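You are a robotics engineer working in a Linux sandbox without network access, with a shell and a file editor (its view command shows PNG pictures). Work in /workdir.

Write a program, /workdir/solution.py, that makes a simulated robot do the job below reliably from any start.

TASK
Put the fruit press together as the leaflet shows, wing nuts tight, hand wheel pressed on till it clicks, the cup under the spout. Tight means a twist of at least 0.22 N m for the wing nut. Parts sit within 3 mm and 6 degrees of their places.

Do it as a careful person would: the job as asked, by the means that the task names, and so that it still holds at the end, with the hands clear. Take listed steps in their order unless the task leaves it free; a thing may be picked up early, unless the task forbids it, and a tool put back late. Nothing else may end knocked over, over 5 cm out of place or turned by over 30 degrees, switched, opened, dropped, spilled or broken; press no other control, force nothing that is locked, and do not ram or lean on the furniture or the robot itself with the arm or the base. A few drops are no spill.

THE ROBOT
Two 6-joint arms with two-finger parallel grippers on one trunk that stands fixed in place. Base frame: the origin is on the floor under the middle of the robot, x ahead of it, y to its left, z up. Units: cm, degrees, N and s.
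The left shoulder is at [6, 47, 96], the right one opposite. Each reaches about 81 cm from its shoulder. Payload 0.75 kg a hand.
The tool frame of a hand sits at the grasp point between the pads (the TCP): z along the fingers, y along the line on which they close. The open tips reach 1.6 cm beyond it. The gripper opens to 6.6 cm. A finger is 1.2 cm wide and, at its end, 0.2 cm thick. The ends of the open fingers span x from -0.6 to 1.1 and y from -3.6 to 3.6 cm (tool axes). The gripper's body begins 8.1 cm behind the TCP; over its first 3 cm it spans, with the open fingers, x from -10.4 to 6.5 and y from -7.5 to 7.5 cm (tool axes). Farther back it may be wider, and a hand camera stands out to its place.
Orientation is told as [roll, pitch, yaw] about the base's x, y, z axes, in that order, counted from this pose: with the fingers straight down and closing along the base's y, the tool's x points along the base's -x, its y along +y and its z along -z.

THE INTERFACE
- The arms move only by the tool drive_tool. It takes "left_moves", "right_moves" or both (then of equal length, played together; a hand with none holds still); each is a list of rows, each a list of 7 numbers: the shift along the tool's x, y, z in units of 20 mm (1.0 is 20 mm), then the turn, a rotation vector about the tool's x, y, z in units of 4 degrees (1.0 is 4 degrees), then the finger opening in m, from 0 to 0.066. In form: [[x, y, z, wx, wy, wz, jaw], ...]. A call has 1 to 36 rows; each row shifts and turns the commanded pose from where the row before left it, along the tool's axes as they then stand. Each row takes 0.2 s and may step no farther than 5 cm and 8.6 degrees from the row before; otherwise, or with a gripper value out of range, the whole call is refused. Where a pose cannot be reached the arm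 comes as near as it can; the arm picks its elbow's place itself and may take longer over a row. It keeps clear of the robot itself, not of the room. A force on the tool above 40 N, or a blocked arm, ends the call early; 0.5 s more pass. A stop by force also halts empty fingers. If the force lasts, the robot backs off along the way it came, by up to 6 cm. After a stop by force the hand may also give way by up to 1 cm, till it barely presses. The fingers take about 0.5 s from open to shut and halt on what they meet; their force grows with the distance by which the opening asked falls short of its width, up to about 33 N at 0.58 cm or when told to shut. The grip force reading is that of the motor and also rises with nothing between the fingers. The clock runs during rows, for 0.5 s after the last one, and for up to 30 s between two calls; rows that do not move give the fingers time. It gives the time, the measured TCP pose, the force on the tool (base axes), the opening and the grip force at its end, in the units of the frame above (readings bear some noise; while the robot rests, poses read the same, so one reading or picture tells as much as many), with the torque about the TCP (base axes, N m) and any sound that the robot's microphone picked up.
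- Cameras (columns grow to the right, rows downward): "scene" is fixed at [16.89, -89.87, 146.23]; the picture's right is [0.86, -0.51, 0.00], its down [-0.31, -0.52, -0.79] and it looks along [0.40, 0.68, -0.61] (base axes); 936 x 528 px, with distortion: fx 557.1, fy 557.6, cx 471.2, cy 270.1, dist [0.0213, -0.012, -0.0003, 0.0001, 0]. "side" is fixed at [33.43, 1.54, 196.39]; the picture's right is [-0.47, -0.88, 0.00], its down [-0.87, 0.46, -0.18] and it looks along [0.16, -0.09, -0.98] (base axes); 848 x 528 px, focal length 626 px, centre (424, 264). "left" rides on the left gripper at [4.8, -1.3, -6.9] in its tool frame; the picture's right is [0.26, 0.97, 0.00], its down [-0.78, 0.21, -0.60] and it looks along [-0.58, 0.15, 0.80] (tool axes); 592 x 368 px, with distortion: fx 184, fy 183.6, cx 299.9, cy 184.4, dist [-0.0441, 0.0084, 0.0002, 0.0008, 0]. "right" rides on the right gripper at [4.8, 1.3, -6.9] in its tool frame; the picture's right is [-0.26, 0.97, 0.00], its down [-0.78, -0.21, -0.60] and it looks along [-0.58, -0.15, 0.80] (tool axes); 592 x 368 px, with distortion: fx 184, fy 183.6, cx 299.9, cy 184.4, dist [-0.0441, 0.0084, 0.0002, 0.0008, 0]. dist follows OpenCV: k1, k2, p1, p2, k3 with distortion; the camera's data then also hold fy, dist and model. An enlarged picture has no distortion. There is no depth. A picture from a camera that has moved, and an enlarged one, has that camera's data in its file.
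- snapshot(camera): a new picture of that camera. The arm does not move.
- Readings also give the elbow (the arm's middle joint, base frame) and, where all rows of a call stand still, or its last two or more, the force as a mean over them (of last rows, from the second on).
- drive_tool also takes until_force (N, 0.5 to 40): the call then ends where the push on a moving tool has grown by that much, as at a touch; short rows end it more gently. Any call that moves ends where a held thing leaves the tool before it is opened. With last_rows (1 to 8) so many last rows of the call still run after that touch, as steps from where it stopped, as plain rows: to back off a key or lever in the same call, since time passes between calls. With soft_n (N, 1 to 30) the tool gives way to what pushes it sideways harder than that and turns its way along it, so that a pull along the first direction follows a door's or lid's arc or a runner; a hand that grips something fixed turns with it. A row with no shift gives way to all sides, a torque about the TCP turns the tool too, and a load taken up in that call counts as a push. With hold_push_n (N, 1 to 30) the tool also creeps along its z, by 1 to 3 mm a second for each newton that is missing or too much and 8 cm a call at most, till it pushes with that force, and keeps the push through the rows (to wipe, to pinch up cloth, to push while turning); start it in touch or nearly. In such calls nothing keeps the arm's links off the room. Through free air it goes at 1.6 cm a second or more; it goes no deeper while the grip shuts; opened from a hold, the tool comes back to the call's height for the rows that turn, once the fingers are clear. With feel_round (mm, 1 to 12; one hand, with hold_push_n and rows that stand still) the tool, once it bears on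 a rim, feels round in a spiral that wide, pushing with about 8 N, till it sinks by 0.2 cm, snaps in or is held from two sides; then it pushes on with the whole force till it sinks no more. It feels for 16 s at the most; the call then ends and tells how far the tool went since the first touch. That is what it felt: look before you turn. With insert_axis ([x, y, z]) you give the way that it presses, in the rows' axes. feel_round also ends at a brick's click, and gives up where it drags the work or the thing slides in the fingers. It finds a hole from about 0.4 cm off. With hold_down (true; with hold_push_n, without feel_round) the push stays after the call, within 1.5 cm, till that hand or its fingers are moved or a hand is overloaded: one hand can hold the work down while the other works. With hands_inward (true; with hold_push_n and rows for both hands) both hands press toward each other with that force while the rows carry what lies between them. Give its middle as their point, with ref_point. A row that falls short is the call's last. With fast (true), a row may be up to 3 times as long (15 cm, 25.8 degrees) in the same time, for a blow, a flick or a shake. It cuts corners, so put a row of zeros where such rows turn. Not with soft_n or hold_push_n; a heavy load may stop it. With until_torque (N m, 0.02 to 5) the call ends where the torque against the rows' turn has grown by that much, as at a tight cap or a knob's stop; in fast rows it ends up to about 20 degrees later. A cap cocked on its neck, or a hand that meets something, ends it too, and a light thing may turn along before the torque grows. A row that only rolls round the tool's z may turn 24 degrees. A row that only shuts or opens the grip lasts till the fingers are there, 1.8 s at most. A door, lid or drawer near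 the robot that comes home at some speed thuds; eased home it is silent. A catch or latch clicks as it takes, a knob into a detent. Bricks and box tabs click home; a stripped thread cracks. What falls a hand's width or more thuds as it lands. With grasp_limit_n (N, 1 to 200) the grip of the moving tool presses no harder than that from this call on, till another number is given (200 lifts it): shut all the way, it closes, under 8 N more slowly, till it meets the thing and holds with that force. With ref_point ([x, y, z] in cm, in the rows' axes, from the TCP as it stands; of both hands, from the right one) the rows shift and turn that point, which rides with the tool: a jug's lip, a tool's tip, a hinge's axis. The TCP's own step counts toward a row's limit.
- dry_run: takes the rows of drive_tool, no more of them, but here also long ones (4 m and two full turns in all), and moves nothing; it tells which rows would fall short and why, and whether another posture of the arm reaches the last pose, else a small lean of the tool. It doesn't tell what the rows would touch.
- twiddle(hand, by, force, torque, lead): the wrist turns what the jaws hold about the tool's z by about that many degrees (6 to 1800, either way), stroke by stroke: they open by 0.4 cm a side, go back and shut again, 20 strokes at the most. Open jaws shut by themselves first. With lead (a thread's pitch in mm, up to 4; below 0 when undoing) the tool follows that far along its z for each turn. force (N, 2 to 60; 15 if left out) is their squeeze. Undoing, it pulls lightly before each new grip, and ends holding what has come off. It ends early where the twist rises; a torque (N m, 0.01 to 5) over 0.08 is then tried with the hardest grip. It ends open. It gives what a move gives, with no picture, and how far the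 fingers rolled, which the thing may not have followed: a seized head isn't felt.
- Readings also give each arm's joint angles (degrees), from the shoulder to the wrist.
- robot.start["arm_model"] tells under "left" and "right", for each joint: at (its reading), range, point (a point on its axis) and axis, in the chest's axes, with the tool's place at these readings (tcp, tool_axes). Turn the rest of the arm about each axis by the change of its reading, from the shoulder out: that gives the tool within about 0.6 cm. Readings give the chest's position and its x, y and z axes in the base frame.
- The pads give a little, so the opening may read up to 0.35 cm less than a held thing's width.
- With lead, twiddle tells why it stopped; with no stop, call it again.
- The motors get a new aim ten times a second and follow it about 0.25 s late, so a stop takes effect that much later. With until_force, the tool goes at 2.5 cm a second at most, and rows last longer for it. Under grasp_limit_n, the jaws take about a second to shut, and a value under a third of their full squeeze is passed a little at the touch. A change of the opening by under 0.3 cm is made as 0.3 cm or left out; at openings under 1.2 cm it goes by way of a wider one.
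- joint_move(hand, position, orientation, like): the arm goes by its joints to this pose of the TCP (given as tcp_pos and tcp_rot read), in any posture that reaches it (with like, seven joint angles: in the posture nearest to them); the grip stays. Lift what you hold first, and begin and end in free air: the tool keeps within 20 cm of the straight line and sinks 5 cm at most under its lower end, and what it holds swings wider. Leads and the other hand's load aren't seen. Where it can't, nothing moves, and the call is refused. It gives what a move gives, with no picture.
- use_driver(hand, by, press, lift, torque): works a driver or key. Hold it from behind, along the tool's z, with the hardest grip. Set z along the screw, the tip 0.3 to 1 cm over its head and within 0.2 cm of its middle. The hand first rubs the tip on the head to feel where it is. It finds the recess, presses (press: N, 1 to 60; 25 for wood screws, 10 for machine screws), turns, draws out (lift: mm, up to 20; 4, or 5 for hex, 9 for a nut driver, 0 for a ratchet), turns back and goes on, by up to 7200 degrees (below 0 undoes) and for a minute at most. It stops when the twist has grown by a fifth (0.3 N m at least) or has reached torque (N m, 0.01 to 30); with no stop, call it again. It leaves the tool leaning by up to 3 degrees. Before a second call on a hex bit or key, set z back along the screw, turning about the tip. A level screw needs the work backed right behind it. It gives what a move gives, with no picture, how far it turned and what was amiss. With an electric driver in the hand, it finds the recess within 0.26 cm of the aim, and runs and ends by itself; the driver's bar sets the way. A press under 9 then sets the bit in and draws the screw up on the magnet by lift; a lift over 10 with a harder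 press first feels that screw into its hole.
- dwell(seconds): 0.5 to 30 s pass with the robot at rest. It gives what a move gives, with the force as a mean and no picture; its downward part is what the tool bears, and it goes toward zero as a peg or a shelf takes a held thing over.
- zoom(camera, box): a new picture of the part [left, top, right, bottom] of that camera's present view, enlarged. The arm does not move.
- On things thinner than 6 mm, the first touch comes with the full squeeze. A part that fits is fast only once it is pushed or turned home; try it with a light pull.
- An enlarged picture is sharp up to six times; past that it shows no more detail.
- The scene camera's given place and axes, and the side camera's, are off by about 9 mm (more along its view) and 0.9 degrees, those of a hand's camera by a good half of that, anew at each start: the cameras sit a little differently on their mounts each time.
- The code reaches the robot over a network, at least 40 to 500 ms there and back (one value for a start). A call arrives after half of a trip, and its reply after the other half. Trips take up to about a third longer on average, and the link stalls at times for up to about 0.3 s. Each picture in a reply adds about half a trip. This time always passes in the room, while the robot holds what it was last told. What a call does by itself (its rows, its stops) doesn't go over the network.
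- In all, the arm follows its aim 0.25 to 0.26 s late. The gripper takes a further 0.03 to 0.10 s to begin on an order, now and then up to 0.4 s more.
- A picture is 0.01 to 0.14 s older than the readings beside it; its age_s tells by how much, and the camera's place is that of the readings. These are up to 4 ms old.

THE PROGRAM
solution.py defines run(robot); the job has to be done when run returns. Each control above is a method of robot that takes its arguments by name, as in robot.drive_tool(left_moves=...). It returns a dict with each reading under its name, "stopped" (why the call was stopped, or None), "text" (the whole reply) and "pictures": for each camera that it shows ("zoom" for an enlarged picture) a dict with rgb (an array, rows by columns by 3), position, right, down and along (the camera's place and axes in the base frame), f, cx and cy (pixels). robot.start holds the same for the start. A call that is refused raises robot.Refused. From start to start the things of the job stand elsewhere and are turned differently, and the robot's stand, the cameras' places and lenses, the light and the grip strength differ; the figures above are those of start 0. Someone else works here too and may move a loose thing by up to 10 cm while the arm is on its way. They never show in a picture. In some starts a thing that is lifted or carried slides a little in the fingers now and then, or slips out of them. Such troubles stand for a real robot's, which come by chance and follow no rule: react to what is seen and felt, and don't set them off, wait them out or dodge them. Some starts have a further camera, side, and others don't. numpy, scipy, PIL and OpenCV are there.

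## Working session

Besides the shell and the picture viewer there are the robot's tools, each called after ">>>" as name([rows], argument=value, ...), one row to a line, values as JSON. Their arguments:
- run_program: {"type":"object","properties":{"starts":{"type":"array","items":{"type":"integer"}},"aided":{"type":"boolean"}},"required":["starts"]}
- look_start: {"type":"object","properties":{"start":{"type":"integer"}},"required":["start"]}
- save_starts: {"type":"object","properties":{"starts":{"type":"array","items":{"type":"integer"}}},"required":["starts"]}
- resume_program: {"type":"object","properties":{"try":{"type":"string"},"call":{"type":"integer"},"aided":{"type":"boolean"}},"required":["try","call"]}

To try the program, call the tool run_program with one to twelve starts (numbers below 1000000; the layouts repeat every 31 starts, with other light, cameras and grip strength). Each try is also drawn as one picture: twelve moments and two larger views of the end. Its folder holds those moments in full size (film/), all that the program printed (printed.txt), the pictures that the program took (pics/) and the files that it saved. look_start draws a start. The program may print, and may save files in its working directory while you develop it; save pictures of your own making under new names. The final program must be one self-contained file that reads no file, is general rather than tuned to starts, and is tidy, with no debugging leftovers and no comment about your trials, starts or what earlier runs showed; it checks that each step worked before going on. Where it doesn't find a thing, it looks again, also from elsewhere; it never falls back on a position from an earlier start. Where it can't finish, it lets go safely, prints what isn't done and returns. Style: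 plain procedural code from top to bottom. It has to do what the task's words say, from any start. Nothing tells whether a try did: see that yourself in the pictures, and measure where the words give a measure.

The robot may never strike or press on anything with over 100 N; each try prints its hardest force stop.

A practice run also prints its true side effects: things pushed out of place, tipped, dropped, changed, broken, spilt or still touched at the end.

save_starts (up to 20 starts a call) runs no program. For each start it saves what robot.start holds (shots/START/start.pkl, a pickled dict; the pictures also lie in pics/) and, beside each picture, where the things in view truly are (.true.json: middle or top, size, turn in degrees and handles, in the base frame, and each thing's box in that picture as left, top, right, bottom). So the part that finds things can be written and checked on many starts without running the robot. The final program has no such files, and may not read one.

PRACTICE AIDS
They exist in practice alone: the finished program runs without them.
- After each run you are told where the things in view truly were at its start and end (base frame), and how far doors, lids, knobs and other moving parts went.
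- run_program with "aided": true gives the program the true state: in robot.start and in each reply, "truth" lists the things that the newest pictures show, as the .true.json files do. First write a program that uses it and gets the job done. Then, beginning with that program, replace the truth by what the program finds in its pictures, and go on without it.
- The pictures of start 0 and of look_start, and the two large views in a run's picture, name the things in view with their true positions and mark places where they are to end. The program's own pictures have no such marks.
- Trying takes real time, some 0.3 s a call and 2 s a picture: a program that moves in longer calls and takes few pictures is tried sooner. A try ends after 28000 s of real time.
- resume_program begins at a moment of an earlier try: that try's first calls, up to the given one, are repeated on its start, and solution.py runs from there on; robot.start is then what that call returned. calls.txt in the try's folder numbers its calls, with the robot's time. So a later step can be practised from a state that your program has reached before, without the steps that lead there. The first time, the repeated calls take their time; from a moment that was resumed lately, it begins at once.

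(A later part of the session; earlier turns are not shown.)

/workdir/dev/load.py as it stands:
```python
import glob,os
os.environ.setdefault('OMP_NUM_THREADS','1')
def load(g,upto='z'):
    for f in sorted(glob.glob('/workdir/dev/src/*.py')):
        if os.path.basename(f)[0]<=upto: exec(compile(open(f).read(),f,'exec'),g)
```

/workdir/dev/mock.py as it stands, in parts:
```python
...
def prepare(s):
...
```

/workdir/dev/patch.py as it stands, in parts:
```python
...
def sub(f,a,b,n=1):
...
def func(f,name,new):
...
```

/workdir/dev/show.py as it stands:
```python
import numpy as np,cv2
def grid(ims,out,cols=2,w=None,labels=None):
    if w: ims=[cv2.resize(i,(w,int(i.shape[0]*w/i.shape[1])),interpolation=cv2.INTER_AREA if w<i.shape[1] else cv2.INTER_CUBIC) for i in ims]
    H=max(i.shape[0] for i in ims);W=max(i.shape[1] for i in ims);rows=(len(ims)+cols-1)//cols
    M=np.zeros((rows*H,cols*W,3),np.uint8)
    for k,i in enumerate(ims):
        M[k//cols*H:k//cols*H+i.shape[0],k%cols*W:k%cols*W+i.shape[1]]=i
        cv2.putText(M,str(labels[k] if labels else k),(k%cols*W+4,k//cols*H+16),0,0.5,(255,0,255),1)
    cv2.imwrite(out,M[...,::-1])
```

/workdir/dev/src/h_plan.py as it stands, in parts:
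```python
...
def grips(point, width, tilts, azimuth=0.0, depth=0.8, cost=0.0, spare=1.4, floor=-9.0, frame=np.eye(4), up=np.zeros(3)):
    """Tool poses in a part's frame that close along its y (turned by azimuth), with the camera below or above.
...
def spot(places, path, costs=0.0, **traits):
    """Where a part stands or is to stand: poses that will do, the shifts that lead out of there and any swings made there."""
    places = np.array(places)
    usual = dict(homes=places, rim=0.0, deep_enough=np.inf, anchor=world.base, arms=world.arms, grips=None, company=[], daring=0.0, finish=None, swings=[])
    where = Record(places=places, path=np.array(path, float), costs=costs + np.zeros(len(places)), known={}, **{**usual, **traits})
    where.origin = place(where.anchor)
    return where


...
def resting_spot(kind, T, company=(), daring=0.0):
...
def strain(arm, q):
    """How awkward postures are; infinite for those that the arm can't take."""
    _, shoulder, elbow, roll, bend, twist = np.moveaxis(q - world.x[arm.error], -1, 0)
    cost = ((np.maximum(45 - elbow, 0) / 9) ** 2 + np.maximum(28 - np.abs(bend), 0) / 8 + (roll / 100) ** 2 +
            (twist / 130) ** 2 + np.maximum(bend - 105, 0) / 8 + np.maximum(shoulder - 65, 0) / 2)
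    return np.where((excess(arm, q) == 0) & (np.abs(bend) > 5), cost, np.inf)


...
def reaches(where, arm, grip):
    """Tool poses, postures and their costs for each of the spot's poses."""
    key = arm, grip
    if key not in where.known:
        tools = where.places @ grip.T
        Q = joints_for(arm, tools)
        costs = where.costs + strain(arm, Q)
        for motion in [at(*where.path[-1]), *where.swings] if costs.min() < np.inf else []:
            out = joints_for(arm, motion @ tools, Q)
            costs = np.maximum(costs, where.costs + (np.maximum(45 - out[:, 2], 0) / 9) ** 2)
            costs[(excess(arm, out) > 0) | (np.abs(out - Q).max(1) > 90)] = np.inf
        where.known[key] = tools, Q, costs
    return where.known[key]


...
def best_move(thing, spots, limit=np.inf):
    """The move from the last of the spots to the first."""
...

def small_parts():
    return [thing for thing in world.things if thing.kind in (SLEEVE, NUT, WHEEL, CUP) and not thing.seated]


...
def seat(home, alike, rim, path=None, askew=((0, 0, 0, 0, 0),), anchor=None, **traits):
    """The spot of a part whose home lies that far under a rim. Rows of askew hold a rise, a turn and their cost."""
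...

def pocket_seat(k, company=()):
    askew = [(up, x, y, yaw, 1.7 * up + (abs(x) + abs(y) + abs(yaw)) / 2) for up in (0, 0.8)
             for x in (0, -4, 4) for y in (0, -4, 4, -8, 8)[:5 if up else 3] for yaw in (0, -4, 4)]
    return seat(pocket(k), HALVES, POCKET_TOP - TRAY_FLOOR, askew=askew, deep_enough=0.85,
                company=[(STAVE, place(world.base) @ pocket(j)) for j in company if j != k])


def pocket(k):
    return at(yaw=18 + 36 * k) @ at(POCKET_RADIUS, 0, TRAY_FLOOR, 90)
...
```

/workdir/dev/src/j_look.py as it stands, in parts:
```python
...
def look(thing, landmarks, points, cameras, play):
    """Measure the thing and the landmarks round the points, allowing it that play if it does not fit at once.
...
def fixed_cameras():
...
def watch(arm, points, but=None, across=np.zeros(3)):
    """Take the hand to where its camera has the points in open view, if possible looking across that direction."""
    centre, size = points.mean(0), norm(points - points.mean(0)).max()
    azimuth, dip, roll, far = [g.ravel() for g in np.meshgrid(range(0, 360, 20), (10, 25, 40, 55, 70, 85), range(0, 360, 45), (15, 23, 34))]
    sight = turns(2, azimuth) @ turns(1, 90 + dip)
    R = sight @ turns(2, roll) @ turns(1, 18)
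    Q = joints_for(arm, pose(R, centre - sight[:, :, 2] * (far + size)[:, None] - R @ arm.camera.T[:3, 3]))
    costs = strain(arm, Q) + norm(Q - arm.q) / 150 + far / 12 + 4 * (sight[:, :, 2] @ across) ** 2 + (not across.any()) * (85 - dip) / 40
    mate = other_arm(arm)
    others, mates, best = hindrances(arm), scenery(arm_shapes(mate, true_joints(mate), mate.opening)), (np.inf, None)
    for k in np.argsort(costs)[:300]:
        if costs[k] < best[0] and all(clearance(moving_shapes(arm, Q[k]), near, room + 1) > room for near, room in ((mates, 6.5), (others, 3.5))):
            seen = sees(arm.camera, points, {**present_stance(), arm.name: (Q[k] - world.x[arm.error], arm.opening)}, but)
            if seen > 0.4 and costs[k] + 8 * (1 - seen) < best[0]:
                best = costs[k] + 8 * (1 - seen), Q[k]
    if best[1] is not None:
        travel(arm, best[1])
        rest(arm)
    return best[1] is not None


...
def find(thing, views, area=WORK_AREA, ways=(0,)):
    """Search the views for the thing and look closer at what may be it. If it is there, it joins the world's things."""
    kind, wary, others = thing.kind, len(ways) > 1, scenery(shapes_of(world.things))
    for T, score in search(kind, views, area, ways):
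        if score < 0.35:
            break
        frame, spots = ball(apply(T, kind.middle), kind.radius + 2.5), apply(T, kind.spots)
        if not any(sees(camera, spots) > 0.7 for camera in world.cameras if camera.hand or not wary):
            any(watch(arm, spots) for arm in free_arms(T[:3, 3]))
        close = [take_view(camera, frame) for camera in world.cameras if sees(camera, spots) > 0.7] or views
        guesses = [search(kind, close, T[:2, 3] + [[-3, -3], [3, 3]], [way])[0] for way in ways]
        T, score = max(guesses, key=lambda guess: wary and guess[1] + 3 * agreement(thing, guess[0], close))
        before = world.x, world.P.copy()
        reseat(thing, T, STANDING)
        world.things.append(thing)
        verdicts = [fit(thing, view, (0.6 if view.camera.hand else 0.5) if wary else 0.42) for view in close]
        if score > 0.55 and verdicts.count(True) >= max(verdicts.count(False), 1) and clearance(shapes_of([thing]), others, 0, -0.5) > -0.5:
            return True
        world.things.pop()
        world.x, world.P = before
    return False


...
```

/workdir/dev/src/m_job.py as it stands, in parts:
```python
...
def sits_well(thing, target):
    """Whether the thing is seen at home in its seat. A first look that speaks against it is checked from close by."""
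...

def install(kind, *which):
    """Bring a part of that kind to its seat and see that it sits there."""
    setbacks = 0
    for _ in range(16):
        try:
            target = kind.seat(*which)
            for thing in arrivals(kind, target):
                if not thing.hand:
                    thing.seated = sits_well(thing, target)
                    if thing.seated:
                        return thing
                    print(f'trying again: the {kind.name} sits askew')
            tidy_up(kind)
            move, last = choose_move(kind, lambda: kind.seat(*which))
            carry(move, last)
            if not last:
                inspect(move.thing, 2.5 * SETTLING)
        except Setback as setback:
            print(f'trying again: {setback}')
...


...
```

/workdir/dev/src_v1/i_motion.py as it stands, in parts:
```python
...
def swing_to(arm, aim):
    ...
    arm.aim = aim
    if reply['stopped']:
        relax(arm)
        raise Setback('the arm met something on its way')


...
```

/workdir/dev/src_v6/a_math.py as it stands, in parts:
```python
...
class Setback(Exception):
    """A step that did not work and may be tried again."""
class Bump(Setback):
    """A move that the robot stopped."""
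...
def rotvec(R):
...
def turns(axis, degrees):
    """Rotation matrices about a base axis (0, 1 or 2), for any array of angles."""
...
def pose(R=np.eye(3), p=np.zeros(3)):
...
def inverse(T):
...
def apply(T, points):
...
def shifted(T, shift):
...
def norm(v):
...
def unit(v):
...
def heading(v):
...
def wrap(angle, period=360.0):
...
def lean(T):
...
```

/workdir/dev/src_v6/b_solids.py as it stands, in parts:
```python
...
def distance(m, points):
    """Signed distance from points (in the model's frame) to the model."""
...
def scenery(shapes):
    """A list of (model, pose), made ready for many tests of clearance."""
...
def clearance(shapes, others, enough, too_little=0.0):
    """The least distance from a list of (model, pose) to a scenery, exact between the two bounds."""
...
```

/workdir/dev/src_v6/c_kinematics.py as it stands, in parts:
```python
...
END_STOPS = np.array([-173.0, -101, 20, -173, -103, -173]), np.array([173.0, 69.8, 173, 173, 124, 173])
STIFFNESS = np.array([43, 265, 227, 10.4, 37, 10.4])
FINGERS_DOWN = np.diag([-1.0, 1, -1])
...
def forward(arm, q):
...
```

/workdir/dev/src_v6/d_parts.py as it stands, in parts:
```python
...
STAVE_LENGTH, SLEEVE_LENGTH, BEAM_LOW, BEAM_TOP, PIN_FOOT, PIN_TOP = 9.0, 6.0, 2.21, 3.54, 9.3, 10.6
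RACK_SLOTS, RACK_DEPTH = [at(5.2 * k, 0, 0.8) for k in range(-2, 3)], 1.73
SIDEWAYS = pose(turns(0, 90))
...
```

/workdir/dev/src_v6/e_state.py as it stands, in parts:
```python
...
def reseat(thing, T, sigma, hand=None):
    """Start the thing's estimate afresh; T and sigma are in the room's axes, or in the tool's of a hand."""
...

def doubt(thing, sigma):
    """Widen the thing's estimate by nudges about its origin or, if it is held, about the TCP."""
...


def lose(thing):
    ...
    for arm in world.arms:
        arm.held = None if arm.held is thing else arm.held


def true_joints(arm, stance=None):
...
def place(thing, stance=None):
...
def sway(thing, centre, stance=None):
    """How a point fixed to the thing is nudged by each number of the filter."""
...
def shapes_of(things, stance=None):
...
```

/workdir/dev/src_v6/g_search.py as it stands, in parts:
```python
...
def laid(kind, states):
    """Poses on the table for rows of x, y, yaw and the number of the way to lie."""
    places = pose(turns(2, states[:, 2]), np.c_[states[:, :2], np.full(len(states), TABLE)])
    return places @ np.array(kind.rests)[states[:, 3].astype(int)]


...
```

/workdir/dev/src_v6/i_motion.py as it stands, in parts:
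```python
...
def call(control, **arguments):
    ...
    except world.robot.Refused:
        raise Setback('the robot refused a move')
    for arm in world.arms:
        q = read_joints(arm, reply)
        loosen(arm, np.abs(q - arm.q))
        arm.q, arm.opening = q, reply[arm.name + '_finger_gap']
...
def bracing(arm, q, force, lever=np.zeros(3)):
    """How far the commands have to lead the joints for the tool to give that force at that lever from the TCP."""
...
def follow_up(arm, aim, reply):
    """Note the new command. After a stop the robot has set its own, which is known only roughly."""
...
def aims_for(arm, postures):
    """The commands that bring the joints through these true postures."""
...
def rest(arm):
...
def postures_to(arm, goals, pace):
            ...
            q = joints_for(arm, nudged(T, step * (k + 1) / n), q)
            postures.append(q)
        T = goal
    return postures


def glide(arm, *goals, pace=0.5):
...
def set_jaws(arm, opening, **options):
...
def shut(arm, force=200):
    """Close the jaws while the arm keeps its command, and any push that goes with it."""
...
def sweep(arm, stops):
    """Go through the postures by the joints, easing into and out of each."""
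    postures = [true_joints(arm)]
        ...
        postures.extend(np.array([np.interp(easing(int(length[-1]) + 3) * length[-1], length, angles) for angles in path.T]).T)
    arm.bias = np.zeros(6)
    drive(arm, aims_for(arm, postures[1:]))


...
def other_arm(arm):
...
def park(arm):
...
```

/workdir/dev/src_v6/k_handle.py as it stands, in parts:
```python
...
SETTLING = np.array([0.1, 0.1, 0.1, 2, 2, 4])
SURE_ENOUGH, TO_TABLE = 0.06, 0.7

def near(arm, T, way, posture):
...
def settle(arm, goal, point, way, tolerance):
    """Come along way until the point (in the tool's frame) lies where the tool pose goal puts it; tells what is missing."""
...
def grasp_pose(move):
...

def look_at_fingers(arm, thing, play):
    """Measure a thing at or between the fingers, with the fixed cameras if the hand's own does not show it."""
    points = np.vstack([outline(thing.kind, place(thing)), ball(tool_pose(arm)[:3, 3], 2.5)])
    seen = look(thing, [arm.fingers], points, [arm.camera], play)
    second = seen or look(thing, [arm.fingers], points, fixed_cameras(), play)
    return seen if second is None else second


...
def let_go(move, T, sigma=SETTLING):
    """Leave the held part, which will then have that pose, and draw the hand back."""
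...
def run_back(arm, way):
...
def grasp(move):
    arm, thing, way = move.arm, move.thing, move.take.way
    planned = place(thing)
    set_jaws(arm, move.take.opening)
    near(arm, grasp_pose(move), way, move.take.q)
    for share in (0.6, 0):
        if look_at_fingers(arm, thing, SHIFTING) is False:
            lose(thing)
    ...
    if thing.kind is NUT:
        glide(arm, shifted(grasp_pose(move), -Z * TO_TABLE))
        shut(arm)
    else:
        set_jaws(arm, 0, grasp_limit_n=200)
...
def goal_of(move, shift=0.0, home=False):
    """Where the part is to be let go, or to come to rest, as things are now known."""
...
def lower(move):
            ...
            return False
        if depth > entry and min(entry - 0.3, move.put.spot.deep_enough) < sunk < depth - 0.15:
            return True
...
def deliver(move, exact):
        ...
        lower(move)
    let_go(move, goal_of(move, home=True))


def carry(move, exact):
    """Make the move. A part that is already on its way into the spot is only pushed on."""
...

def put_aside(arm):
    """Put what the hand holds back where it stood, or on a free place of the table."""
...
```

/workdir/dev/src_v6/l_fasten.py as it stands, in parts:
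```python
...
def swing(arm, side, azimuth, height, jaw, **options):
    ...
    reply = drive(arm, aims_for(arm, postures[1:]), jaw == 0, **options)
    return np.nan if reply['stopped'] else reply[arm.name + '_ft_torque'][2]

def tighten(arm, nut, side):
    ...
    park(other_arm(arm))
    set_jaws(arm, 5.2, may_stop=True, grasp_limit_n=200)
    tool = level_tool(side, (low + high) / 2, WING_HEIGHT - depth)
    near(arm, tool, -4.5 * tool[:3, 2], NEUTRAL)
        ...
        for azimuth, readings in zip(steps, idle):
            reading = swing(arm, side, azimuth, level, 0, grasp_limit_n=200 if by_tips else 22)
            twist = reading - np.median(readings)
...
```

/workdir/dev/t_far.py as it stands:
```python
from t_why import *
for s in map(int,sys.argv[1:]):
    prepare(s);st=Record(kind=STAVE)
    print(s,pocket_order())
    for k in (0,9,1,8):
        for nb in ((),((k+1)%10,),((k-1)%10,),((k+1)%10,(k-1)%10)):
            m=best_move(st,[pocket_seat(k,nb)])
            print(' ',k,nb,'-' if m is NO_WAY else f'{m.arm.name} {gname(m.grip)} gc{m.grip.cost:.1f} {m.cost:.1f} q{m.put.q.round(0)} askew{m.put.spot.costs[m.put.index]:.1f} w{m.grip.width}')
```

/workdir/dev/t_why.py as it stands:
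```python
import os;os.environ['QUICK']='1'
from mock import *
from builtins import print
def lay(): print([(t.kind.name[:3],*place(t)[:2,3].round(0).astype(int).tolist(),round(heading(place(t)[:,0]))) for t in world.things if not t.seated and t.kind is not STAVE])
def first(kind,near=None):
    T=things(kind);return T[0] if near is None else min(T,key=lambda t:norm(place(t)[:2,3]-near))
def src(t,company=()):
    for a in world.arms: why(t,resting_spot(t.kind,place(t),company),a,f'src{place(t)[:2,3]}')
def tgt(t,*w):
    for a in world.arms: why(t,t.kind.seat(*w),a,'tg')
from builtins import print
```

```bash
cd /workdir/dev; cp -r src src_v7; cat > p13.py <<'EOF'
from patch import *
# --- A: wrist singularity
sub('i_',"""        raise Setback('the robot refused a move')
""","""        raise Setback('the robot refused a move')
    if 'out of reach' in reply['text']:
        reply['stopped'] = 'out of reach'
""")
func('i_','drive','''
def stepped(arm, a, b):
    """Commands that lead from a to b, at most a row apart."""
    step = gap(forward(arm, a), forward(arm, b))
    if norm(step[:3]) < 4.8 and norm(step[3:]) < 8.3 and np.abs(b - a).max() < 30:
        return [b]
    return stepped(arm, a, (a + b) / 2) + stepped(arm, (a + b) / 2, b)


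def drive(arm, aims, may_stop=False, **options):
    """Send the command through these postures, a row for each, or more rows where the way is long."""
    path = [arm.aim]
    for aim in np.clip(aims, *END_STOPS):
        path += stepped(arm, path[-1], aim)
    for some in np.array_split(path[1:], 1 + (len(path) - 2) // 36):
        poses = forward(arm, np.vstack([arm.aim, some]))
        rows = [[*step[:3, 3] / 2, *rotvec(step[:3, :3]) / 4, arm.jaw / 100] for step in inverse(poses[:-1]) @ poses[1:]]
        reply = call('drive_tool', **{arm.name + '_moves': np.array(rows).tolist()}, **options)
        follow_up(arm, some[-1], reply)
        if reply['stopped'] and not may_stop:
            raise Bump('the arm met something on its way')
        if reply['stopped']:
            break
    return reply
''')
sub('i_',"""    arm.bias = np.zeros(6)
    drive(arm, aims_for(arm, postures[1:]))
""","""    arm.bias, aims = np.zeros(6), [arm.aim]
    for aim in aims_for(arm, postures[1:]):
        leap = np.copysign(LEAP, aim[4])
        bends = [-leap, leap] * int(aims[-1][4] * leap < 0) + [max(aim[4], leap, key=abs)]
        aims += [np.r_[aim[:4], bend, aim[5]] for bend in bends]
    drive(arm, aims[1:])
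""")
sub('i_','''"""Go through the postures by the joints, easing into and out of each."""''','''"""Go through the postures by the joints, easing into and out of each. One row leaps over the straight wrist."""''')
sub('c_',"STIFFNESS = ","LEAP = 4.0\nSTIFFNESS = ")
sub('h_',"(np.abs(bend) > 5)","(np.abs(bend) > 7)")
sub('h_',"(np.abs(out - Q).max(1) > 90)]","(np.abs(out - Q).max(1) > 90) | (out[:, 4] * np.sign(Q[:, 4]) < LEAP)]")
sub('i_',"""            postures.append(q)
        T = goal
    return postures""","""            postures.append(q)
        T = goal
    if np.abs(np.diff([true_joints(arm)] + postures, axis=0)).max() > 100:
        raise Setback('the wrist would have to turn over')
    return postures""")
# --- B: staves tied to their rack
sub('e_',"def doubt(thing, sigma):",'''def tie(thing, carrier, T, sigma):
    """Start the thing's estimate afresh at the pose T on the carrier, off by sigma in the carrier's axes."""
    reseat(thing, place(carrier) @ T, np.zeros(6))
    J, own = sway(carrier, thing.T[:3, 3]), np.kron(np.eye(2), place(carrier)[:3, :3]) * sigma
    shared = J @ world.P
    world.P[thing.slot], world.P[:, thing.slot] = shared, shared.T
    world.P[thing.slot, thing.slot] = shared @ J.T + own @ own.T


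def doubt(thing, sigma):''')
sub('k_',"""def look_at_fingers(arm, thing, play):""","""def look_at_fingers(arm, thing, play, landmarks=()):""")
sub('k_',"""    seen = look(thing, [arm.fingers], points, [arm.camera], play)
    second = seen or look(thing, [arm.fingers], points, fixed_cameras(), play)
    return seen if second is None else second
""",'''    seen = look(thing, [arm.fingers, *landmarks], points, [arm.camera], play)
    second = seen or look(thing, [arm.fingers, *landmarks], points, fixed_cameras(), play)
    return seen if second is None else second


def in_groove(stave, rack):
    """A stave in a rack has gone wherever the rack went; it may have slid along the groove or lean across it."""
    T = inverse(place(rack)) @ place(stave)
    way_up = min(STAVE.alike, key=lambda S: norm(rotvec((T @ S)[:3, :3])))
    foot = T @ way_up
    doubt(rack, [0.2, 0.2, 0, 0, 0, 1])
    tie(stave, rack, pose(turns(0, rotvec(foot[:3, :3])[0]), foot[:3, 3] * X + Z * RACK_FLOOR) @ way_up, [0.3, 0.06, 0.03, 3, 0.5, 1])
''')
sub('d_',"RACK_SLOTS, RACK_DEPTH = [at(5.2 * k, 0, 0.8) for k in range(-2, 3)], 1.73","RACK_FLOOR, RACK_DEPTH = 0.8, 1.73\nRACK_SLOTS = [at(5.2 * k, 0, RACK_FLOOR) for k in range(-2, 3)]")
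sub('k_',"""    planned = place(thing)
    set_jaws""","""    planned, racks = place(thing), [rack for rack in [move.take.spot.anchor] if rack.kind is RACK]
    for rack in racks:
        in_groove(thing, rack)
    set_jaws""")
sub('k_',"look_at_fingers(arm, thing, SHIFTING) is False:","look_at_fingers(arm, thing, SHIFTING * [1, 1, 1, 2, 2, 0.1] if racks else SHIFTING, racks) is False:")
sub('g_',"""    return places @ np.array(kind.rests)[states[:, 3].astype(int)]
""","""    poses = places @ np.array(kind.rests)[states[:, 3].astype(int)]
    for rack in shapes_of(world.things) if kind is STAVE else []:
        x, y, _ = apply(inverse(rack[1]), places[:, :3, 3]).T
        racked = (np.abs(x) < 12) & (np.abs(y) < 3.4) & (states[:, 3] == 0) & (rack[0] is RACK)
        poses[racked] = rack[1] @ pose(turns(0, -3 * y[racked]), np.outer(x[racked], X) + Z * RACK_FLOOR)
    return poses
""")
sub('g_','"""Poses on the table for rows of x, y, yaw and the number of the way to lie."""','"""Poses on the table, or in a rack, for rows of x, y, yaw and the number of the way to lie."""')
sub('j_',"clearance(shapes_of([thing]), others, 0, -0.5) > -0.5","clearance(shapes_of([thing]), others, 0, -0.33) > -0.33")
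# --- E
sub('k_',"""    rest(arm)
    for daring in (0, 0.5):""","""    if move.put.spot.rim or thing.kind is not CUP:
        rest(arm)
    for daring in (0, 0.5):""")
sub('k_',"""    arm.held = None
    set_jaws(arm, out.opening)
""","""    arm.held, arm.jaw = None, out.opening
    drive(arm, [arm.aim] * 3)
""")
sub('k_',"""        glide(arm, shifted(grasp_pose(move), -Z * TO_TABLE))
        shut(arm)""","""        glide(arm, shifted(grasp_pose(move), -Z * TO_TABLE))
        drive(arm, [arm.aim + bracing(arm, arm.q, -Z * 1.5)] * 2)
        shut(arm)""")
sub('k_',"SURE_ENOUGH, TO_TABLE = 0.06, 0.7","SURE_ENOUGH, TO_TABLE = 0.06, 0.4")
sub('l_',"""    return np.nan if reply['stopped'] else reply[arm.name + '_ft_torque'][2]""","""    if reply['stopped']:
        return np.inf if 'torque' in reply['stopped'] else np.nan
    return reply[arm.name + '_ft_torque'][2]""")
sub('l_',"grasp_limit_n=200 if by_tips else 22)","grasp_limit_n=200 if by_tips else 22, until_torque=0.7)")
sub('l_',"""        set_jaws(arm, 5.2, may_stop=True, grasp_limit_n=200)
        if tight or""","""        if tight:
            rest(arm)
        set_jaws(arm, 5.2, may_stop=True, grasp_limit_n=200)
        if tight or""")
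EOF
python p13.py && (python t_far.py 7 17 > /tmp/f1.txt & python t_far.py 19 > /tmp/f2.txt; wait; cat /tmp/f1.txt /tmp/f2.txt)
```

```text
7 (0, 9, 1, 8, 2, 7, 3, 6, 4, 5)
  0 () left 82w gc14.7 15.7 q[-40.  65.  48. -68. -34.  59.] askew0.0 w2.85
  0 (1,) left 66w gc14.3 30.7 q[-41.  66.  33.  60.  33. -60.] askew9.4 w2.85
  0 (9,) left 82w gc14.7 19.5 q[-40.  64.  52. -61. -35.  49.] askew2.0 w2.85
  0 (1, 9) -
  9 () left 82w gc3.0 5.3 q[-40.  67.  44. -62. -25.  56.] askew0.0 w2.8
  9 (0,) left 74w gc3.4 11.4 q[-41.  66.  45. -73. -25.  70.] askew4.0 w2.8
  9 (8,) left 74w gc2.8 13.7 q[-41.  65.  45. -75. -26.  64.] askew6.0 w2.8
  9 (0, 8) -
  1 () left 82 gc4.3 15.5 q[-32.  53.  79.   0. -38.   4.] askew6.0 w1.0
  1 (2,) -
  1 (0,) left 82 gc4.3 15.5 q[-32.  53.  79.   0. -38.   4.] askew6.0 w1.0
  1 (2, 0) -
  8 () left 82w gc3.0 5.5 q[-31.  68.  43.  64. -26. -58.] askew0.0 w2.8
  8 (9,) left 66w gc2.7 11.2 q[-33.  63.  39. -53.  20.  67.] askew5.4 w2.8
  8 (7,) left 82w gc3.2 13.2 q[-30.  69.  42.  66. -27. -64.] askew2.0 w2.8
  8 (9, 7) -
17 (9, 0, 1, 8, 2, 7, 3, 6, 4, 5)
  0 () left 66w gc2.7 10.7 q[-47.  67.  33.  68.  58. -92.] askew4.0 w2.8
  0 (1,) left 58w gc13.0 23.0 q[-45.  62.  37.  53.  49. -66.] askew3.4 w2.85
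  0 (9,) left 66w gc2.7 11.8 q[ -47.   62.   42.   71.   55. -100.] askew7.4 w2.8
  0 (1, 9) -
  9 () left 58w gc1.8 2.6 q[-42.  57.  49.  49.  27. -59.] askew0.0 w2.8
  9 (0,) left 58w gc2.5 9.2 q[-45.  59.  42.  50.  35. -53.] askew5.4 w2.8
  9 (8,) left 74w gc2.8 13.1 q[-44.  56.  64. -62. -32.  47.] askew6.0 w2.8
  9 (0, 8) left 58w gc14.1 24.7 q[-33.  56.  46. -25.  26.  28.] askew3.4 w2.85
  1 () left 74 gc4.1 15.0 q[-35.  43.  91.  -7. -33.   9.] askew6.0 w1.0
  1 (2,) left 58w gc14.1 28.3 q[-47.  61.  39.  60.  66. -98.] askew7.4 w2.85
  1 (0,) left 74 gc4.1 15.0 q[-35.  43.  91.  -7. -33.   9.] askew6.0 w1.0
  1 (2, 0) left 58w gc14.1 28.3 q[-47.  61.  39.  60.  66. -98.] askew7.4 w2.85
  8 () left 82w gc2.3 3.3 q[-33.  58.  64.  43. -31. -36.] askew0.0 w2.8
  8 (9,) left 50w gc2.3 8.5 q[-38.  55.  46. -15.  30.  29.] askew5.4 w2.8
  8 (7,) left 50w gc2.3 9.8 q[-33.  57.  46. -39.  31.  45.] askew4.0 w2.8
  8 (9, 7) left 58w gc14.1 24.5 q[-43.  58.  44.  30.  29. -35.] askew3.4 w2.85
19 (0, 9, 1, 8, 2, 7, 3, 6, 4, 5)
  0 () left 74w gc14.5 28.6 q[-42.  68.  42. -73. -29.  61.] askew9.4 w2.85
  0 (1,) -
  0 (9,) left 74w gc14.5 28.6 q[-42.  68.  42. -73. -29.  61.] askew9.4 w2.85
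  0 (1, 9) -
  9 () right 74w gc14.5 28.6 q[ 42.  68.  42.  73. -29. -61.] askew9.4 w2.85
  9 (0,) right 74w gc14.5 28.6 q[ 42.  68.  42.  73. -29. -61.] askew9.4 w2.85
  9 (8,) -
  9 (0, 8) -
  1 () left 82 gc4.3 15.5 q[-36.  57.  69.  -9. -32.  11.] askew6.0 w1.0
  1 (2,) -
  1 (0,) left 82 gc4.3 15.5 q[-36.  57.  69.  -9. -32.  11.] askew6.0 w1.0
  1 (2, 0) -
  8 () right 82 gc4.3 15.5 q[ 36.  57.  69.   9. -32. -11.] askew6.0 w1.0
  8 (9,) right 82 gc4.3 15.5 q[ 36.  57.  69.   9. -32. -11.] askew6.0 w1.0
  8 (7,) -
  8 (9, 7) -
```

```bash
cd /workdir/dev; cat > p14.py <<'EOF'
from patch import *
func('h_','pocket_seat','''
def pocket_seat(k, company=()):
    """Where the hand lacks reach or room, the stave goes in only part of the way or leaning inward."""
    askew = [(up, -inward, y, yaw, cost + abs(y) + 1.7 * abs(yaw)) for y in (0, -3, 3) for yaw in (0, -3, 3)
             for up, inward, cost in ((0, 0, 0), (0, 4, 1), (0, -4, 2), (0.8, 0, 1.4), (0.8, 4, 2.4), (0.8, 8, 4.5), (1.05, 12, 7), (1.15, 15, 11))]
    return seat(pocket(k), HALVES, POCKET_TOP - TRAY_FLOOR, askew=askew, deep_enough=0.8,
                company=[(STAVE, place(world.base) @ pocket(j)) for j in company if j != k])
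''')
sub('h_',"deep_enough=np.inf","deep_enough=None")
sub('k_',"min(entry - 0.3, move.put.spot.deep_enough) <","(move.put.spot.deep_enough or entry - 0.3) <")
sub('h_',"def small_parts():",'''def shoving_move(thing, point, shift):
    """The move by which the shut fingertips push that point of the thing through the shift."""
    T, ray = place(thing), point - np.outer(np.arange(0, 14, 0.1), unit(shift))
    behind = ray[np.nonzero(distance(thing.kind, apply(inverse(T), ray)) < 0.8)[0].max()]
    pokes = [g for a in range(0, 360, 15) for g in grips(behind, 0, TILTS, a, 1.5, spare=0, floor=TABLE + 0.3, frame=inverse(T))]
    return best_move(thing, [spot([T], np.outer([0.5, 1], shift + 0.7 * unit(shift)), grips=pokes)])


def small_parts():''')
sub('k_',"def put_aside(arm):",'''def shove(move):
    arm, thing, way = move.arm, move.thing, move.take.way
    start = place(thing) @ move.grip.T
    park(other_arm(arm))
    set_jaws(arm, 0.3)
    near(arm, start, way, move.take.q)
    look_at_fingers(arm, thing, SHIFTING)
    start = shifted(start, apply(place(thing), thing.kind.middle) - apply(move.take.spot.places[0], thing.kind.middle))
    glide(arm, shifted(start, way), shifted(start, way * 0.2))
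    settle(arm, start, np.zeros(3), way * 0.15, 0.25)
    glide(arm, shifted(start, move.take.spot.path[-1]), start, pace=0.25)
    run_back(arm, way)


def put_aside(arm):''')
sub('k_',"""    let_go(move, goal_of(move, home=True))


def carry""","""    let_go(move, place(thing) if abs(wrap(lean(goal_of(move)), 180)) > 6 else goal_of(move, home=True))


def carry""")
sub('m_',"def install(kind, *which):",'''def stand_up(stave, target):
    """Push the top of a leaning stave over its foot, so that it drops into the pocket."""
    for _ in range(2):
        home = place(target.anchor) @ inverse(target.origin) @ target.homes[0]
        top = max(apply(place(stave), [Z * 0.9, Z * (STAVE_LENGTH - 0.9)]), key=lambda point: point[2])
        shift = (home[:3, 3] - top) * [1, 1, 0]
        move = shoving_move(stave, top, shift + 0.25 * unit(shift)) if norm(shift) > 0.5 else NO_WAY
        if move is NO_WAY:
            break
        shove(move)
        reseat(stave, min(home @ np.array(STAVE.alike), key=lambda T: norm(gap(T, place(stave)))), SETTLING)
        if sits_well(stave, target):
            return True
    return False


def install(kind, *which):''')
sub('m_',"thing.seated = sits_well(thing, target)\n","thing.seated = sits_well(thing, target) or kind is STAVE and stand_up(thing, target)\n")
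EOF
python p14.py && (python t_far.py 7 17 > /tmp/f1.txt & python t_far.py 19 26 > /tmp/f2.txt; wait; cat /tmp/f1.txt /tmp/f2.txt | grep -v "(.*, .*)  *-$")
```

```text
7 (0, 1, 8, 9, 2, 7, 3, 6, 4, 5)
  0 () left 82w gc14.7 15.7 q[-40.  65.  48. -68. -34.  59.] askew0.0 w2.85
  0 (1,) left 66w gc14.3 28.1 q[-43.  63.  46. -88. -35.  85.] askew10.0 w2.85
  0 (9,) left 82w gc14.7 20.4 q[-41.  66.  50. -61. -37.  54.] askew1.0 w2.85
  0 (1, 9) left 66w gc14.3 28.1 q[-43.  63.  46. -88. -35.  85.] askew10.0 w2.85
  9 () left 82w gc3.0 5.3 q[-40.  67.  44. -62. -25.  56.] askew0.0 w2.8
  9 (0,) left 74w gc2.8 11.3 q[-41.  63.  54. -47. -32.  41.] askew7.0 w2.8
  9 (8,) left 74w gc2.8 11.3 q[-41.  63.  54. -47. -32.  41.] askew7.0 w2.8
  9 (0, 8) left 74w gc2.8 11.3 q[-41.  63.  54. -47. -32.  41.] askew7.0 w2.8
  1 () left 50 gc2.1 11.5 q[-34.  51.  55.  16.  24.  -4.] askew7.0 w1.0
  1 (2,) left 50 gc2.1 13.0 q[-34.  51.  55.  16.  24.  -4.] askew7.0 w1.0
  1 (0,) left 50 gc2.1 11.5 q[-34.  51.  55.  16.  24.  -4.] askew7.0 w1.0
  1 (2, 0) left 50 gc2.1 13.0 q[-34.  51.  55.  16.  24.  -4.] askew7.0 w1.0
  8 () left 82w gc3.0 5.5 q[-31.  68.  43.  64. -26. -58.] askew0.0 w2.8
  8 (9,) left 82w gc3.0 13.5 q[-31.  67.  48.  50. -30. -41.] askew4.0 w2.8
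  8 (7,) left 82w gc3.0 14.1 q[-30.  68.  45.  55. -31. -52.] askew4.0 w2.8
  8 (9, 7) right 66 gc4.0 19.5 q[ 41.  65.  35. -30.  20.  20.] askew10.0 w1.0
17 (0, 1, 8, 9, 2, 7, 3, 6, 4, 5)
  0 () left 82w gc13.5 14.6 q[-46.  61.  58. -73. -47.  58.] askew0.0 w2.85
  0 (1,) left 58w gc2.5 23.7 q[-50.  66.  37.  74.  61. -96.] askew15.1 w2.8
  0 (9,) left 82w gc13.5 20.1 q[-47.  62.  60. -64. -54.  53.] askew4.5 w2.85
  0 (1, 9) left 58w gc2.5 23.7 q[-50.  66.  37.  74.  61. -96.] askew15.1 w2.8
  9 () left 58w gc1.8 2.6 q[-42.  57.  49.  49.  27. -59.] askew0.0 w2.8
  9 (0,) left 66w gc2.7 11.0 q[-44.  52.  69. -56. -31.  46.] askew7.0 w2.8
  9 (8,) left 66w gc2.7 11.0 q[-44.  52.  69. -56. -31.  46.] askew7.0 w2.8
  9 (0, 8) left 66w gc2.7 11.0 q[-44.  52.  69. -56. -31.  46.] askew7.0 w2.8
  1 () left 33 gc1.7 9.6 q[-38.  50.  48.  15.  49.  -5.] askew7.0 w1.0
  1 (2,) left 33 gc0.7 10.2 q[-38.  54.  43.  14.  51.  -4.] askew7.0 w1.0
  1 (0,) left 33 gc1.7 9.6 q[-38.  50.  48.  15.  49.  -5.] askew7.0 w1.0
  1 (2, 0) left 33 gc0.7 10.2 q[-38.  54.  43.  14.  51.  -4.] askew7.0 w1.0
  8 () left 82w gc2.3 3.3 q[-33.  58.  64.  43. -31. -36.] askew0.0 w2.8
  8 (9,) right 50 gc2.1 11.8 q[ 45.  59.  40. -26.  35.  19.] askew7.0 w1.0
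  8 (7,) left 50w gc2.3 11.5 q[-33.  56.  47. -37.  31.  43.] askew5.4 w2.8
  8 (9, 7) left 33w gc1.9 11.6 q[-35.  56.  41. -20.  41.  29.] askew7.0 w2.8
19 (0, 9, 1, 8, 2, 7, 3, 6, 4, 5)
  0 () right 58w gc3.7 23.0 q[ 44.  69.  34. -76.  24.  85.] askew14.0 w2.8
  0 (1,) right 58w gc3.7 23.0 q[ 44.  69.  34. -76.  24.  85.] askew14.0 w2.8
  0 (9,) right 58w gc3.7 23.2 q[ 44.  69.  34. -76.  24.  85.] askew14.0 w2.8
  0 (1, 9) right 58w gc3.7 23.2 q[ 44.  69.  34. -76.  24.  85.] askew14.0 w2.8
  9 () left 58w gc3.7 23.0 q[-44.  69.  34.  76.  24. -85.] askew14.0 w2.8
  9 (0,) left 58w gc3.7 23.2 q[-44.  69.  34.  76.  24. -85.] askew14.0 w2.8
  9 (8,) left 58w gc3.7 23.0 q[-44.  69.  34.  76.  24. -85.] askew14.0 w2.8
  9 (0, 8) left 58w gc3.7 23.2 q[-44.  69.  34.  76.  24. -85.] askew14.0 w2.8
  1 () left 50 gc3.6 12.1 q[-38.  59.  39.  18.  33.  -7.] askew7.0 w1.0
  1 (2,) left 50 gc2.1 14.2 q[-38.  60.  36.  17.  34.  -7.] askew7.0 w1.0
  1 (0,) left 50 gc3.6 12.1 q[-38.  59.  39.  18.  33.  -7.] askew7.0 w1.0
  1 (2, 0) left 50 gc2.1 14.2 q[-38.  60.  36.  17.  34.  -7.] askew7.0 w1.0
  8 () right 50 gc3.6 12.1 q[ 38.  59.  39. -18.  33.   7.] askew7.0 w1.0
  8 (9,) right 50 gc3.6 12.1 q[ 38.  59.  39. -18.  33.   7.] askew7.0 w1.0
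  8 (7,) right 50 gc2.1 14.2 q[ 38.  60.  36. -17.  34.   7.] askew7.0 w1.0
  8 (9, 7) right 50 gc2.1 14.2 q[ 38.  60.  36. -17.  34.   7.] askew7.0 w1.0
26 (9, 1, 8, 0, 2, 7, 3, 6, 4, 5)
  0 () right 58w gc1.8 2.6 q[ 42.  57.  48. -49.  27.  59.] askew0.0 w2.8
  0 (1,) right 66w gc2.7 11.0 q[ 44.  53.  69.  56. -31. -46.] askew7.0 w2.8
  0 (9,) right 66w gc2.7 11.0 q[ 44.  53.  69.  56. -31. -46.] askew7.0 w2.8
  0 (1, 9) right 66w gc2.7 11.0 q[ 44.  53.  69.  56. -31. -46.] askew7.0 w2.8
  9 () right 82w gc13.5 14.6 q[ 46.  61.  58.  73. -47. -58.] askew0.0 w2.85
  9 (0,) right 82w gc13.5 20.1 q[ 47.  62.  60.  64. -54. -53.] askew4.5 w2.85
  9 (8,) right 58w gc2.5 23.8 q[ 50.  66.  36. -74.  61.  96.] askew15.1 w2.8
  9 (0, 8) right 58w gc2.5 23.8 q[ 50.  66.  36. -74.  61.  96.] askew15.1 w2.8
  1 () right 82w gc2.3 3.3 q[ 33.  58.  64. -43. -31.  36.] askew0.0 w2.8
  1 (2,) right 50w gc2.3 11.5 q[ 33.  56.  47.  37.  31. -43.] askew5.4 w2.8
  1 (0,) left 50 gc2.1 11.8 q[-45.  59.  40.  26.  35. -19.] askew7.0 w1.0
  1 (2, 0) right 33w gc1.9 11.6 q[ 35.  56.  41.  20.  42. -29.] askew7.0 w2.8
  8 () right 33 gc1.7 9.6 q[ 38.  50.  48. -15.  49.   5.] askew7.0 w1.0
  8 (9,) right 33 gc1.7 9.6 q[ 38.  50.  48. -15.  49.   5.] askew7.0 w1.0
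  8 (7,) right 33 gc0.7 10.2 q[ 38.  54.  43. -14.  51.   4.] askew7.0 w1.0
  8 (9, 7) right 33 gc0.7 10.2 q[ 38.  54.  43. -14.  51.   4.] askew7.0 w1.0
```

```bash
cd /workdir/dev; cat > p15.py <<'EOF'
from patch import *
sub('k_',"""    set_jaws(arm, 0.3)
""","""    set_jaws(arm, move.take.opening)
""")
sub('h_',"def small_parts():",'''def freeing_shove(things):
    """A push along the table that brings one of the things to where the fingers can get round it."""
    best = NO_WAY
    for thing in things:
        T, others = place(thing), scenery(shapes_of([t for t in world.things if t is not thing]))
        for shift in [apply(at(yaw=a), X * length) for length in (3, 6) for a in range(0, 360, 30)]:
            if clearance([(thing.kind, shifted(T, shift * share)) for share in (0.4, 0.7, 1)], others, 0.5) > 0.2:
                later = best_move(thing, [resting_spot(thing.kind, shifted(T, shift))], best.cost)
                move = NO_WAY if later is NO_WAY else shoving_move(thing, np.r_[apply(T, thing.kind.middle)[:2], TABLE + 0.6], shift)
                if move.cost + later.cost < best.cost:
                    best, move.cost = move, move.cost + later.cost
    return best


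def small_parts():''')
EOF
python p15.py; cat > t_sh.py <<'EOF'
from t_why import *
for s in map(int,sys.argv[1:]):
    prepare(s);B=place(world.base)[:3,3]
    for t in list(world.things):
        if t.kind in (NUT,SLEEVE,WHEEL,CUP,YOKE,HOOP,STRAINER):
            m=best_move(t,[resting_spot(t.kind,place(t))])
            if m.cost>9:
                t0=time.process_time();sh=freeing_shove([t])
                print(s,t.kind.name,(place(t)[:3,3]-B).round(1),'yaw',round(heading(place(t)[:,0])),f'{m.cost:.1f}',[f'{best_move(t,[resting_spot(t.kind,place(t),daring=d)]).cost:.1f}' for d in (.25,.5,.75)],'shove',sh is not NO_WAY and (round(sh.cost,1),sh.arm.name,sh.take.spot.path[-1].round(1),sh.take.q.round(0)),round(time.process_time()-t0),'s',flush=True)
EOF
(python t_sh.py $(seq 0 2 30) > /tmp/f1.txt & python t_sh.py $(seq 1 2 30) > /tmp/f2.txt; wait; cat /tmp/f1.txt /tmp/f2.txt)
```

```text
0 nut [ 8.7 -7.6  0.8] yaw 119 inf ['inf', 'inf', 'inf'] shove False 6 s
10 sleeve [12.4  0.6  0. ] yaw -92 inf ['inf', '14.1', '10.5'] shove False 6 s
12 sleeve [12.3  0.3  0. ] yaw 135 10.0 ['6.5', '5.8', '5.6'] shove False 11 s
14 nut [10.3 -8.3  0.8] yaw -130 10.0 ['6.6', '6.0', '5.8'] shove (np.float64(9.6), 'right', array([-1.9, -3.2,  0. ]), array([20., 66., 44., 35., 63., 95.])) 15 s
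16 nut [-6.3 10.7  0.8] yaw -1 10.1 ['6.5', '5.6', '5.2'] shove False 11 s
11 nut [-20.3 -31.2   0.8] yaw 131 9.6 ['6.2', '3.2', '2.3'] shove (np.float64(10.3), 'right', array([ 1.9, -3.2,  0. ]), array([  46.,   15.,  141.,   -0.,   24., -134.])) 16 s
13 cup [10.8  8.   0. ] yaw -140 inf ['inf', 'inf', 'inf'] shove False 3 s
13 nut [ -4.5 -15.8   0.8] yaw 145 11.8 ['7.2', '4.1', '3.5'] shove False 3 s
13 nut [ -4.  -13.1   0.8] yaw 28 inf ['11.1', '5.1', '3.2'] shove False 1 s
15 nut [-7.  10.6  0.8] yaw 23 10.9 ['7.5', '4.8', '2.8'] shove (np.float64(12.0), 'left', array([-1.9, -3.2,  0. ]), array([-55.,  51.,  72.,  29.,  52.,  93.])) 13 s
19 yoke [ 9.1 12.7  0. ] yaw 71 inf ['11.3', '7.7', '7.0'] shove False 3 s
21 nut [-5.8 12.   0.8] yaw -24 9.2 ['5.8', '5.2', '4.9'] shove (np.float64(9.2), 'right', array([-3.3,  5.8,  0. ]), array([ 68.,  57.,  67., -49.,  61., 109.])) 32 s
```

```bash
cd /workdir/dev; cat > t_l.py <<'EOF'
from t_why import *
for s in map(int,sys.argv[1:]):
    prepare(s);print(s,place(world.base)[:2,3]);lay()
EOF
python t_l.py 0 13 19; grep -n "def why" -A22 dbg.py; python - <<'EOF'
from PIL import Image
import glob
ims=[]
for s in (0,13,19):
    f=glob.glob(f'/workdir/shots/{s}/pics/*scene*.png')[0];im=Image.open(f);ims.append(im.crop((330,90,730,330)).resize((800,480),Image.LANCZOS))
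W=Image.new('RGB',(1600,960));[W.paste(im,((i%2)*800,(i//2)*480)) for i,im in enumerate(ims)];W.save('/workdir/pics/tmp.jpg',quality=88)
EOF
```

```text
0 [ 60. -10.]
[('sle', 47, 27, 155), ('sle', 39, -11, 52), ('str', 41, 36, 27), ('hoo', 77, -41, 85), ('yok', 72, 25, 94), ('cup', 41, 5, -101), ('rac', 56, -40, -90), ('rac', 58, 20, -106), ('bas', 60, -10, 0), ('lea', 81, -10, 0), ('whe', 44, -51, -125), ('nut', 42, 18, 87), ('nut', 69, -18, 119)]
13 [55.  0.]
[('sle', 44, 20, 179), ('sle', 67, -6, -78), ('str', 43, 50, -15), ('hoo', 66, -30, 9), ('yok', 65, 30, -99), ('cup', 66, 8, -140), ('rac', 49, -34, -99), ('rac', 51, 28, -89), ('bas', 55, 0, 0), ('lea', 76, 0, 0), ('whe', 34, -49, -115), ('nut', 51, -16, 145), ('nut', 51, -13, 28)]
19 [65.  0.]
[('sle', 60, 8, 91), ('sle', 61, -13, -161), ('str', 44, 35, -57), ('hoo', 76, -27, -153), ('yok', 74, 13, 71), ('cup', 50, 5, 110), ('rac', 59, -35, -93), ('rac', 57, 28, -90), ('bas', 65, 0, 0), ('lea', 86, 0, 0), ('whe', 48, -30, -99), ('nut', 57, -19, -131), ('nut', 55, 46, 123)]
26:def why(thing,where,arm,label=''):
27-    out=[]
28-    for g in where.grips or thing.kind.grips:
29-        tools,Q,c=reaches(where,arm,g)
30-        if not np.isfinite(c.min()): continue
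31-        s=stance_at(thing,where,arm,g)
32-        if s.cost<np.inf: out.append(f'{gname(g)}={s.cost:.1f}');continue
33-        k=c.argmin();oth=[t for t in world.things if t is not thing];sh=arm_shapes(arm,Q[k],g.width+LEAST_SPARE)[:5]
34-        O=list(zip([t.kind.name for t in oth]+['table','wall','trunk','self'],shapes_of(oth)+room()+[(thing.kind,where.places[k])]))
35-        d,n=min((clearance([a],scenery([o]),2)-(0.5 if i else 0),NAMES[i]+'/'+on) for i,a in enumerate(sh) for on,o in O)
36-        out.append(f'{gname(g)}:{n}{d:.1f}')
37-    import builtins;builtins.print(label,arm.name,' '.join(out))
38-def things(kind): return [t for t in world.things if t.kind is kind]
```

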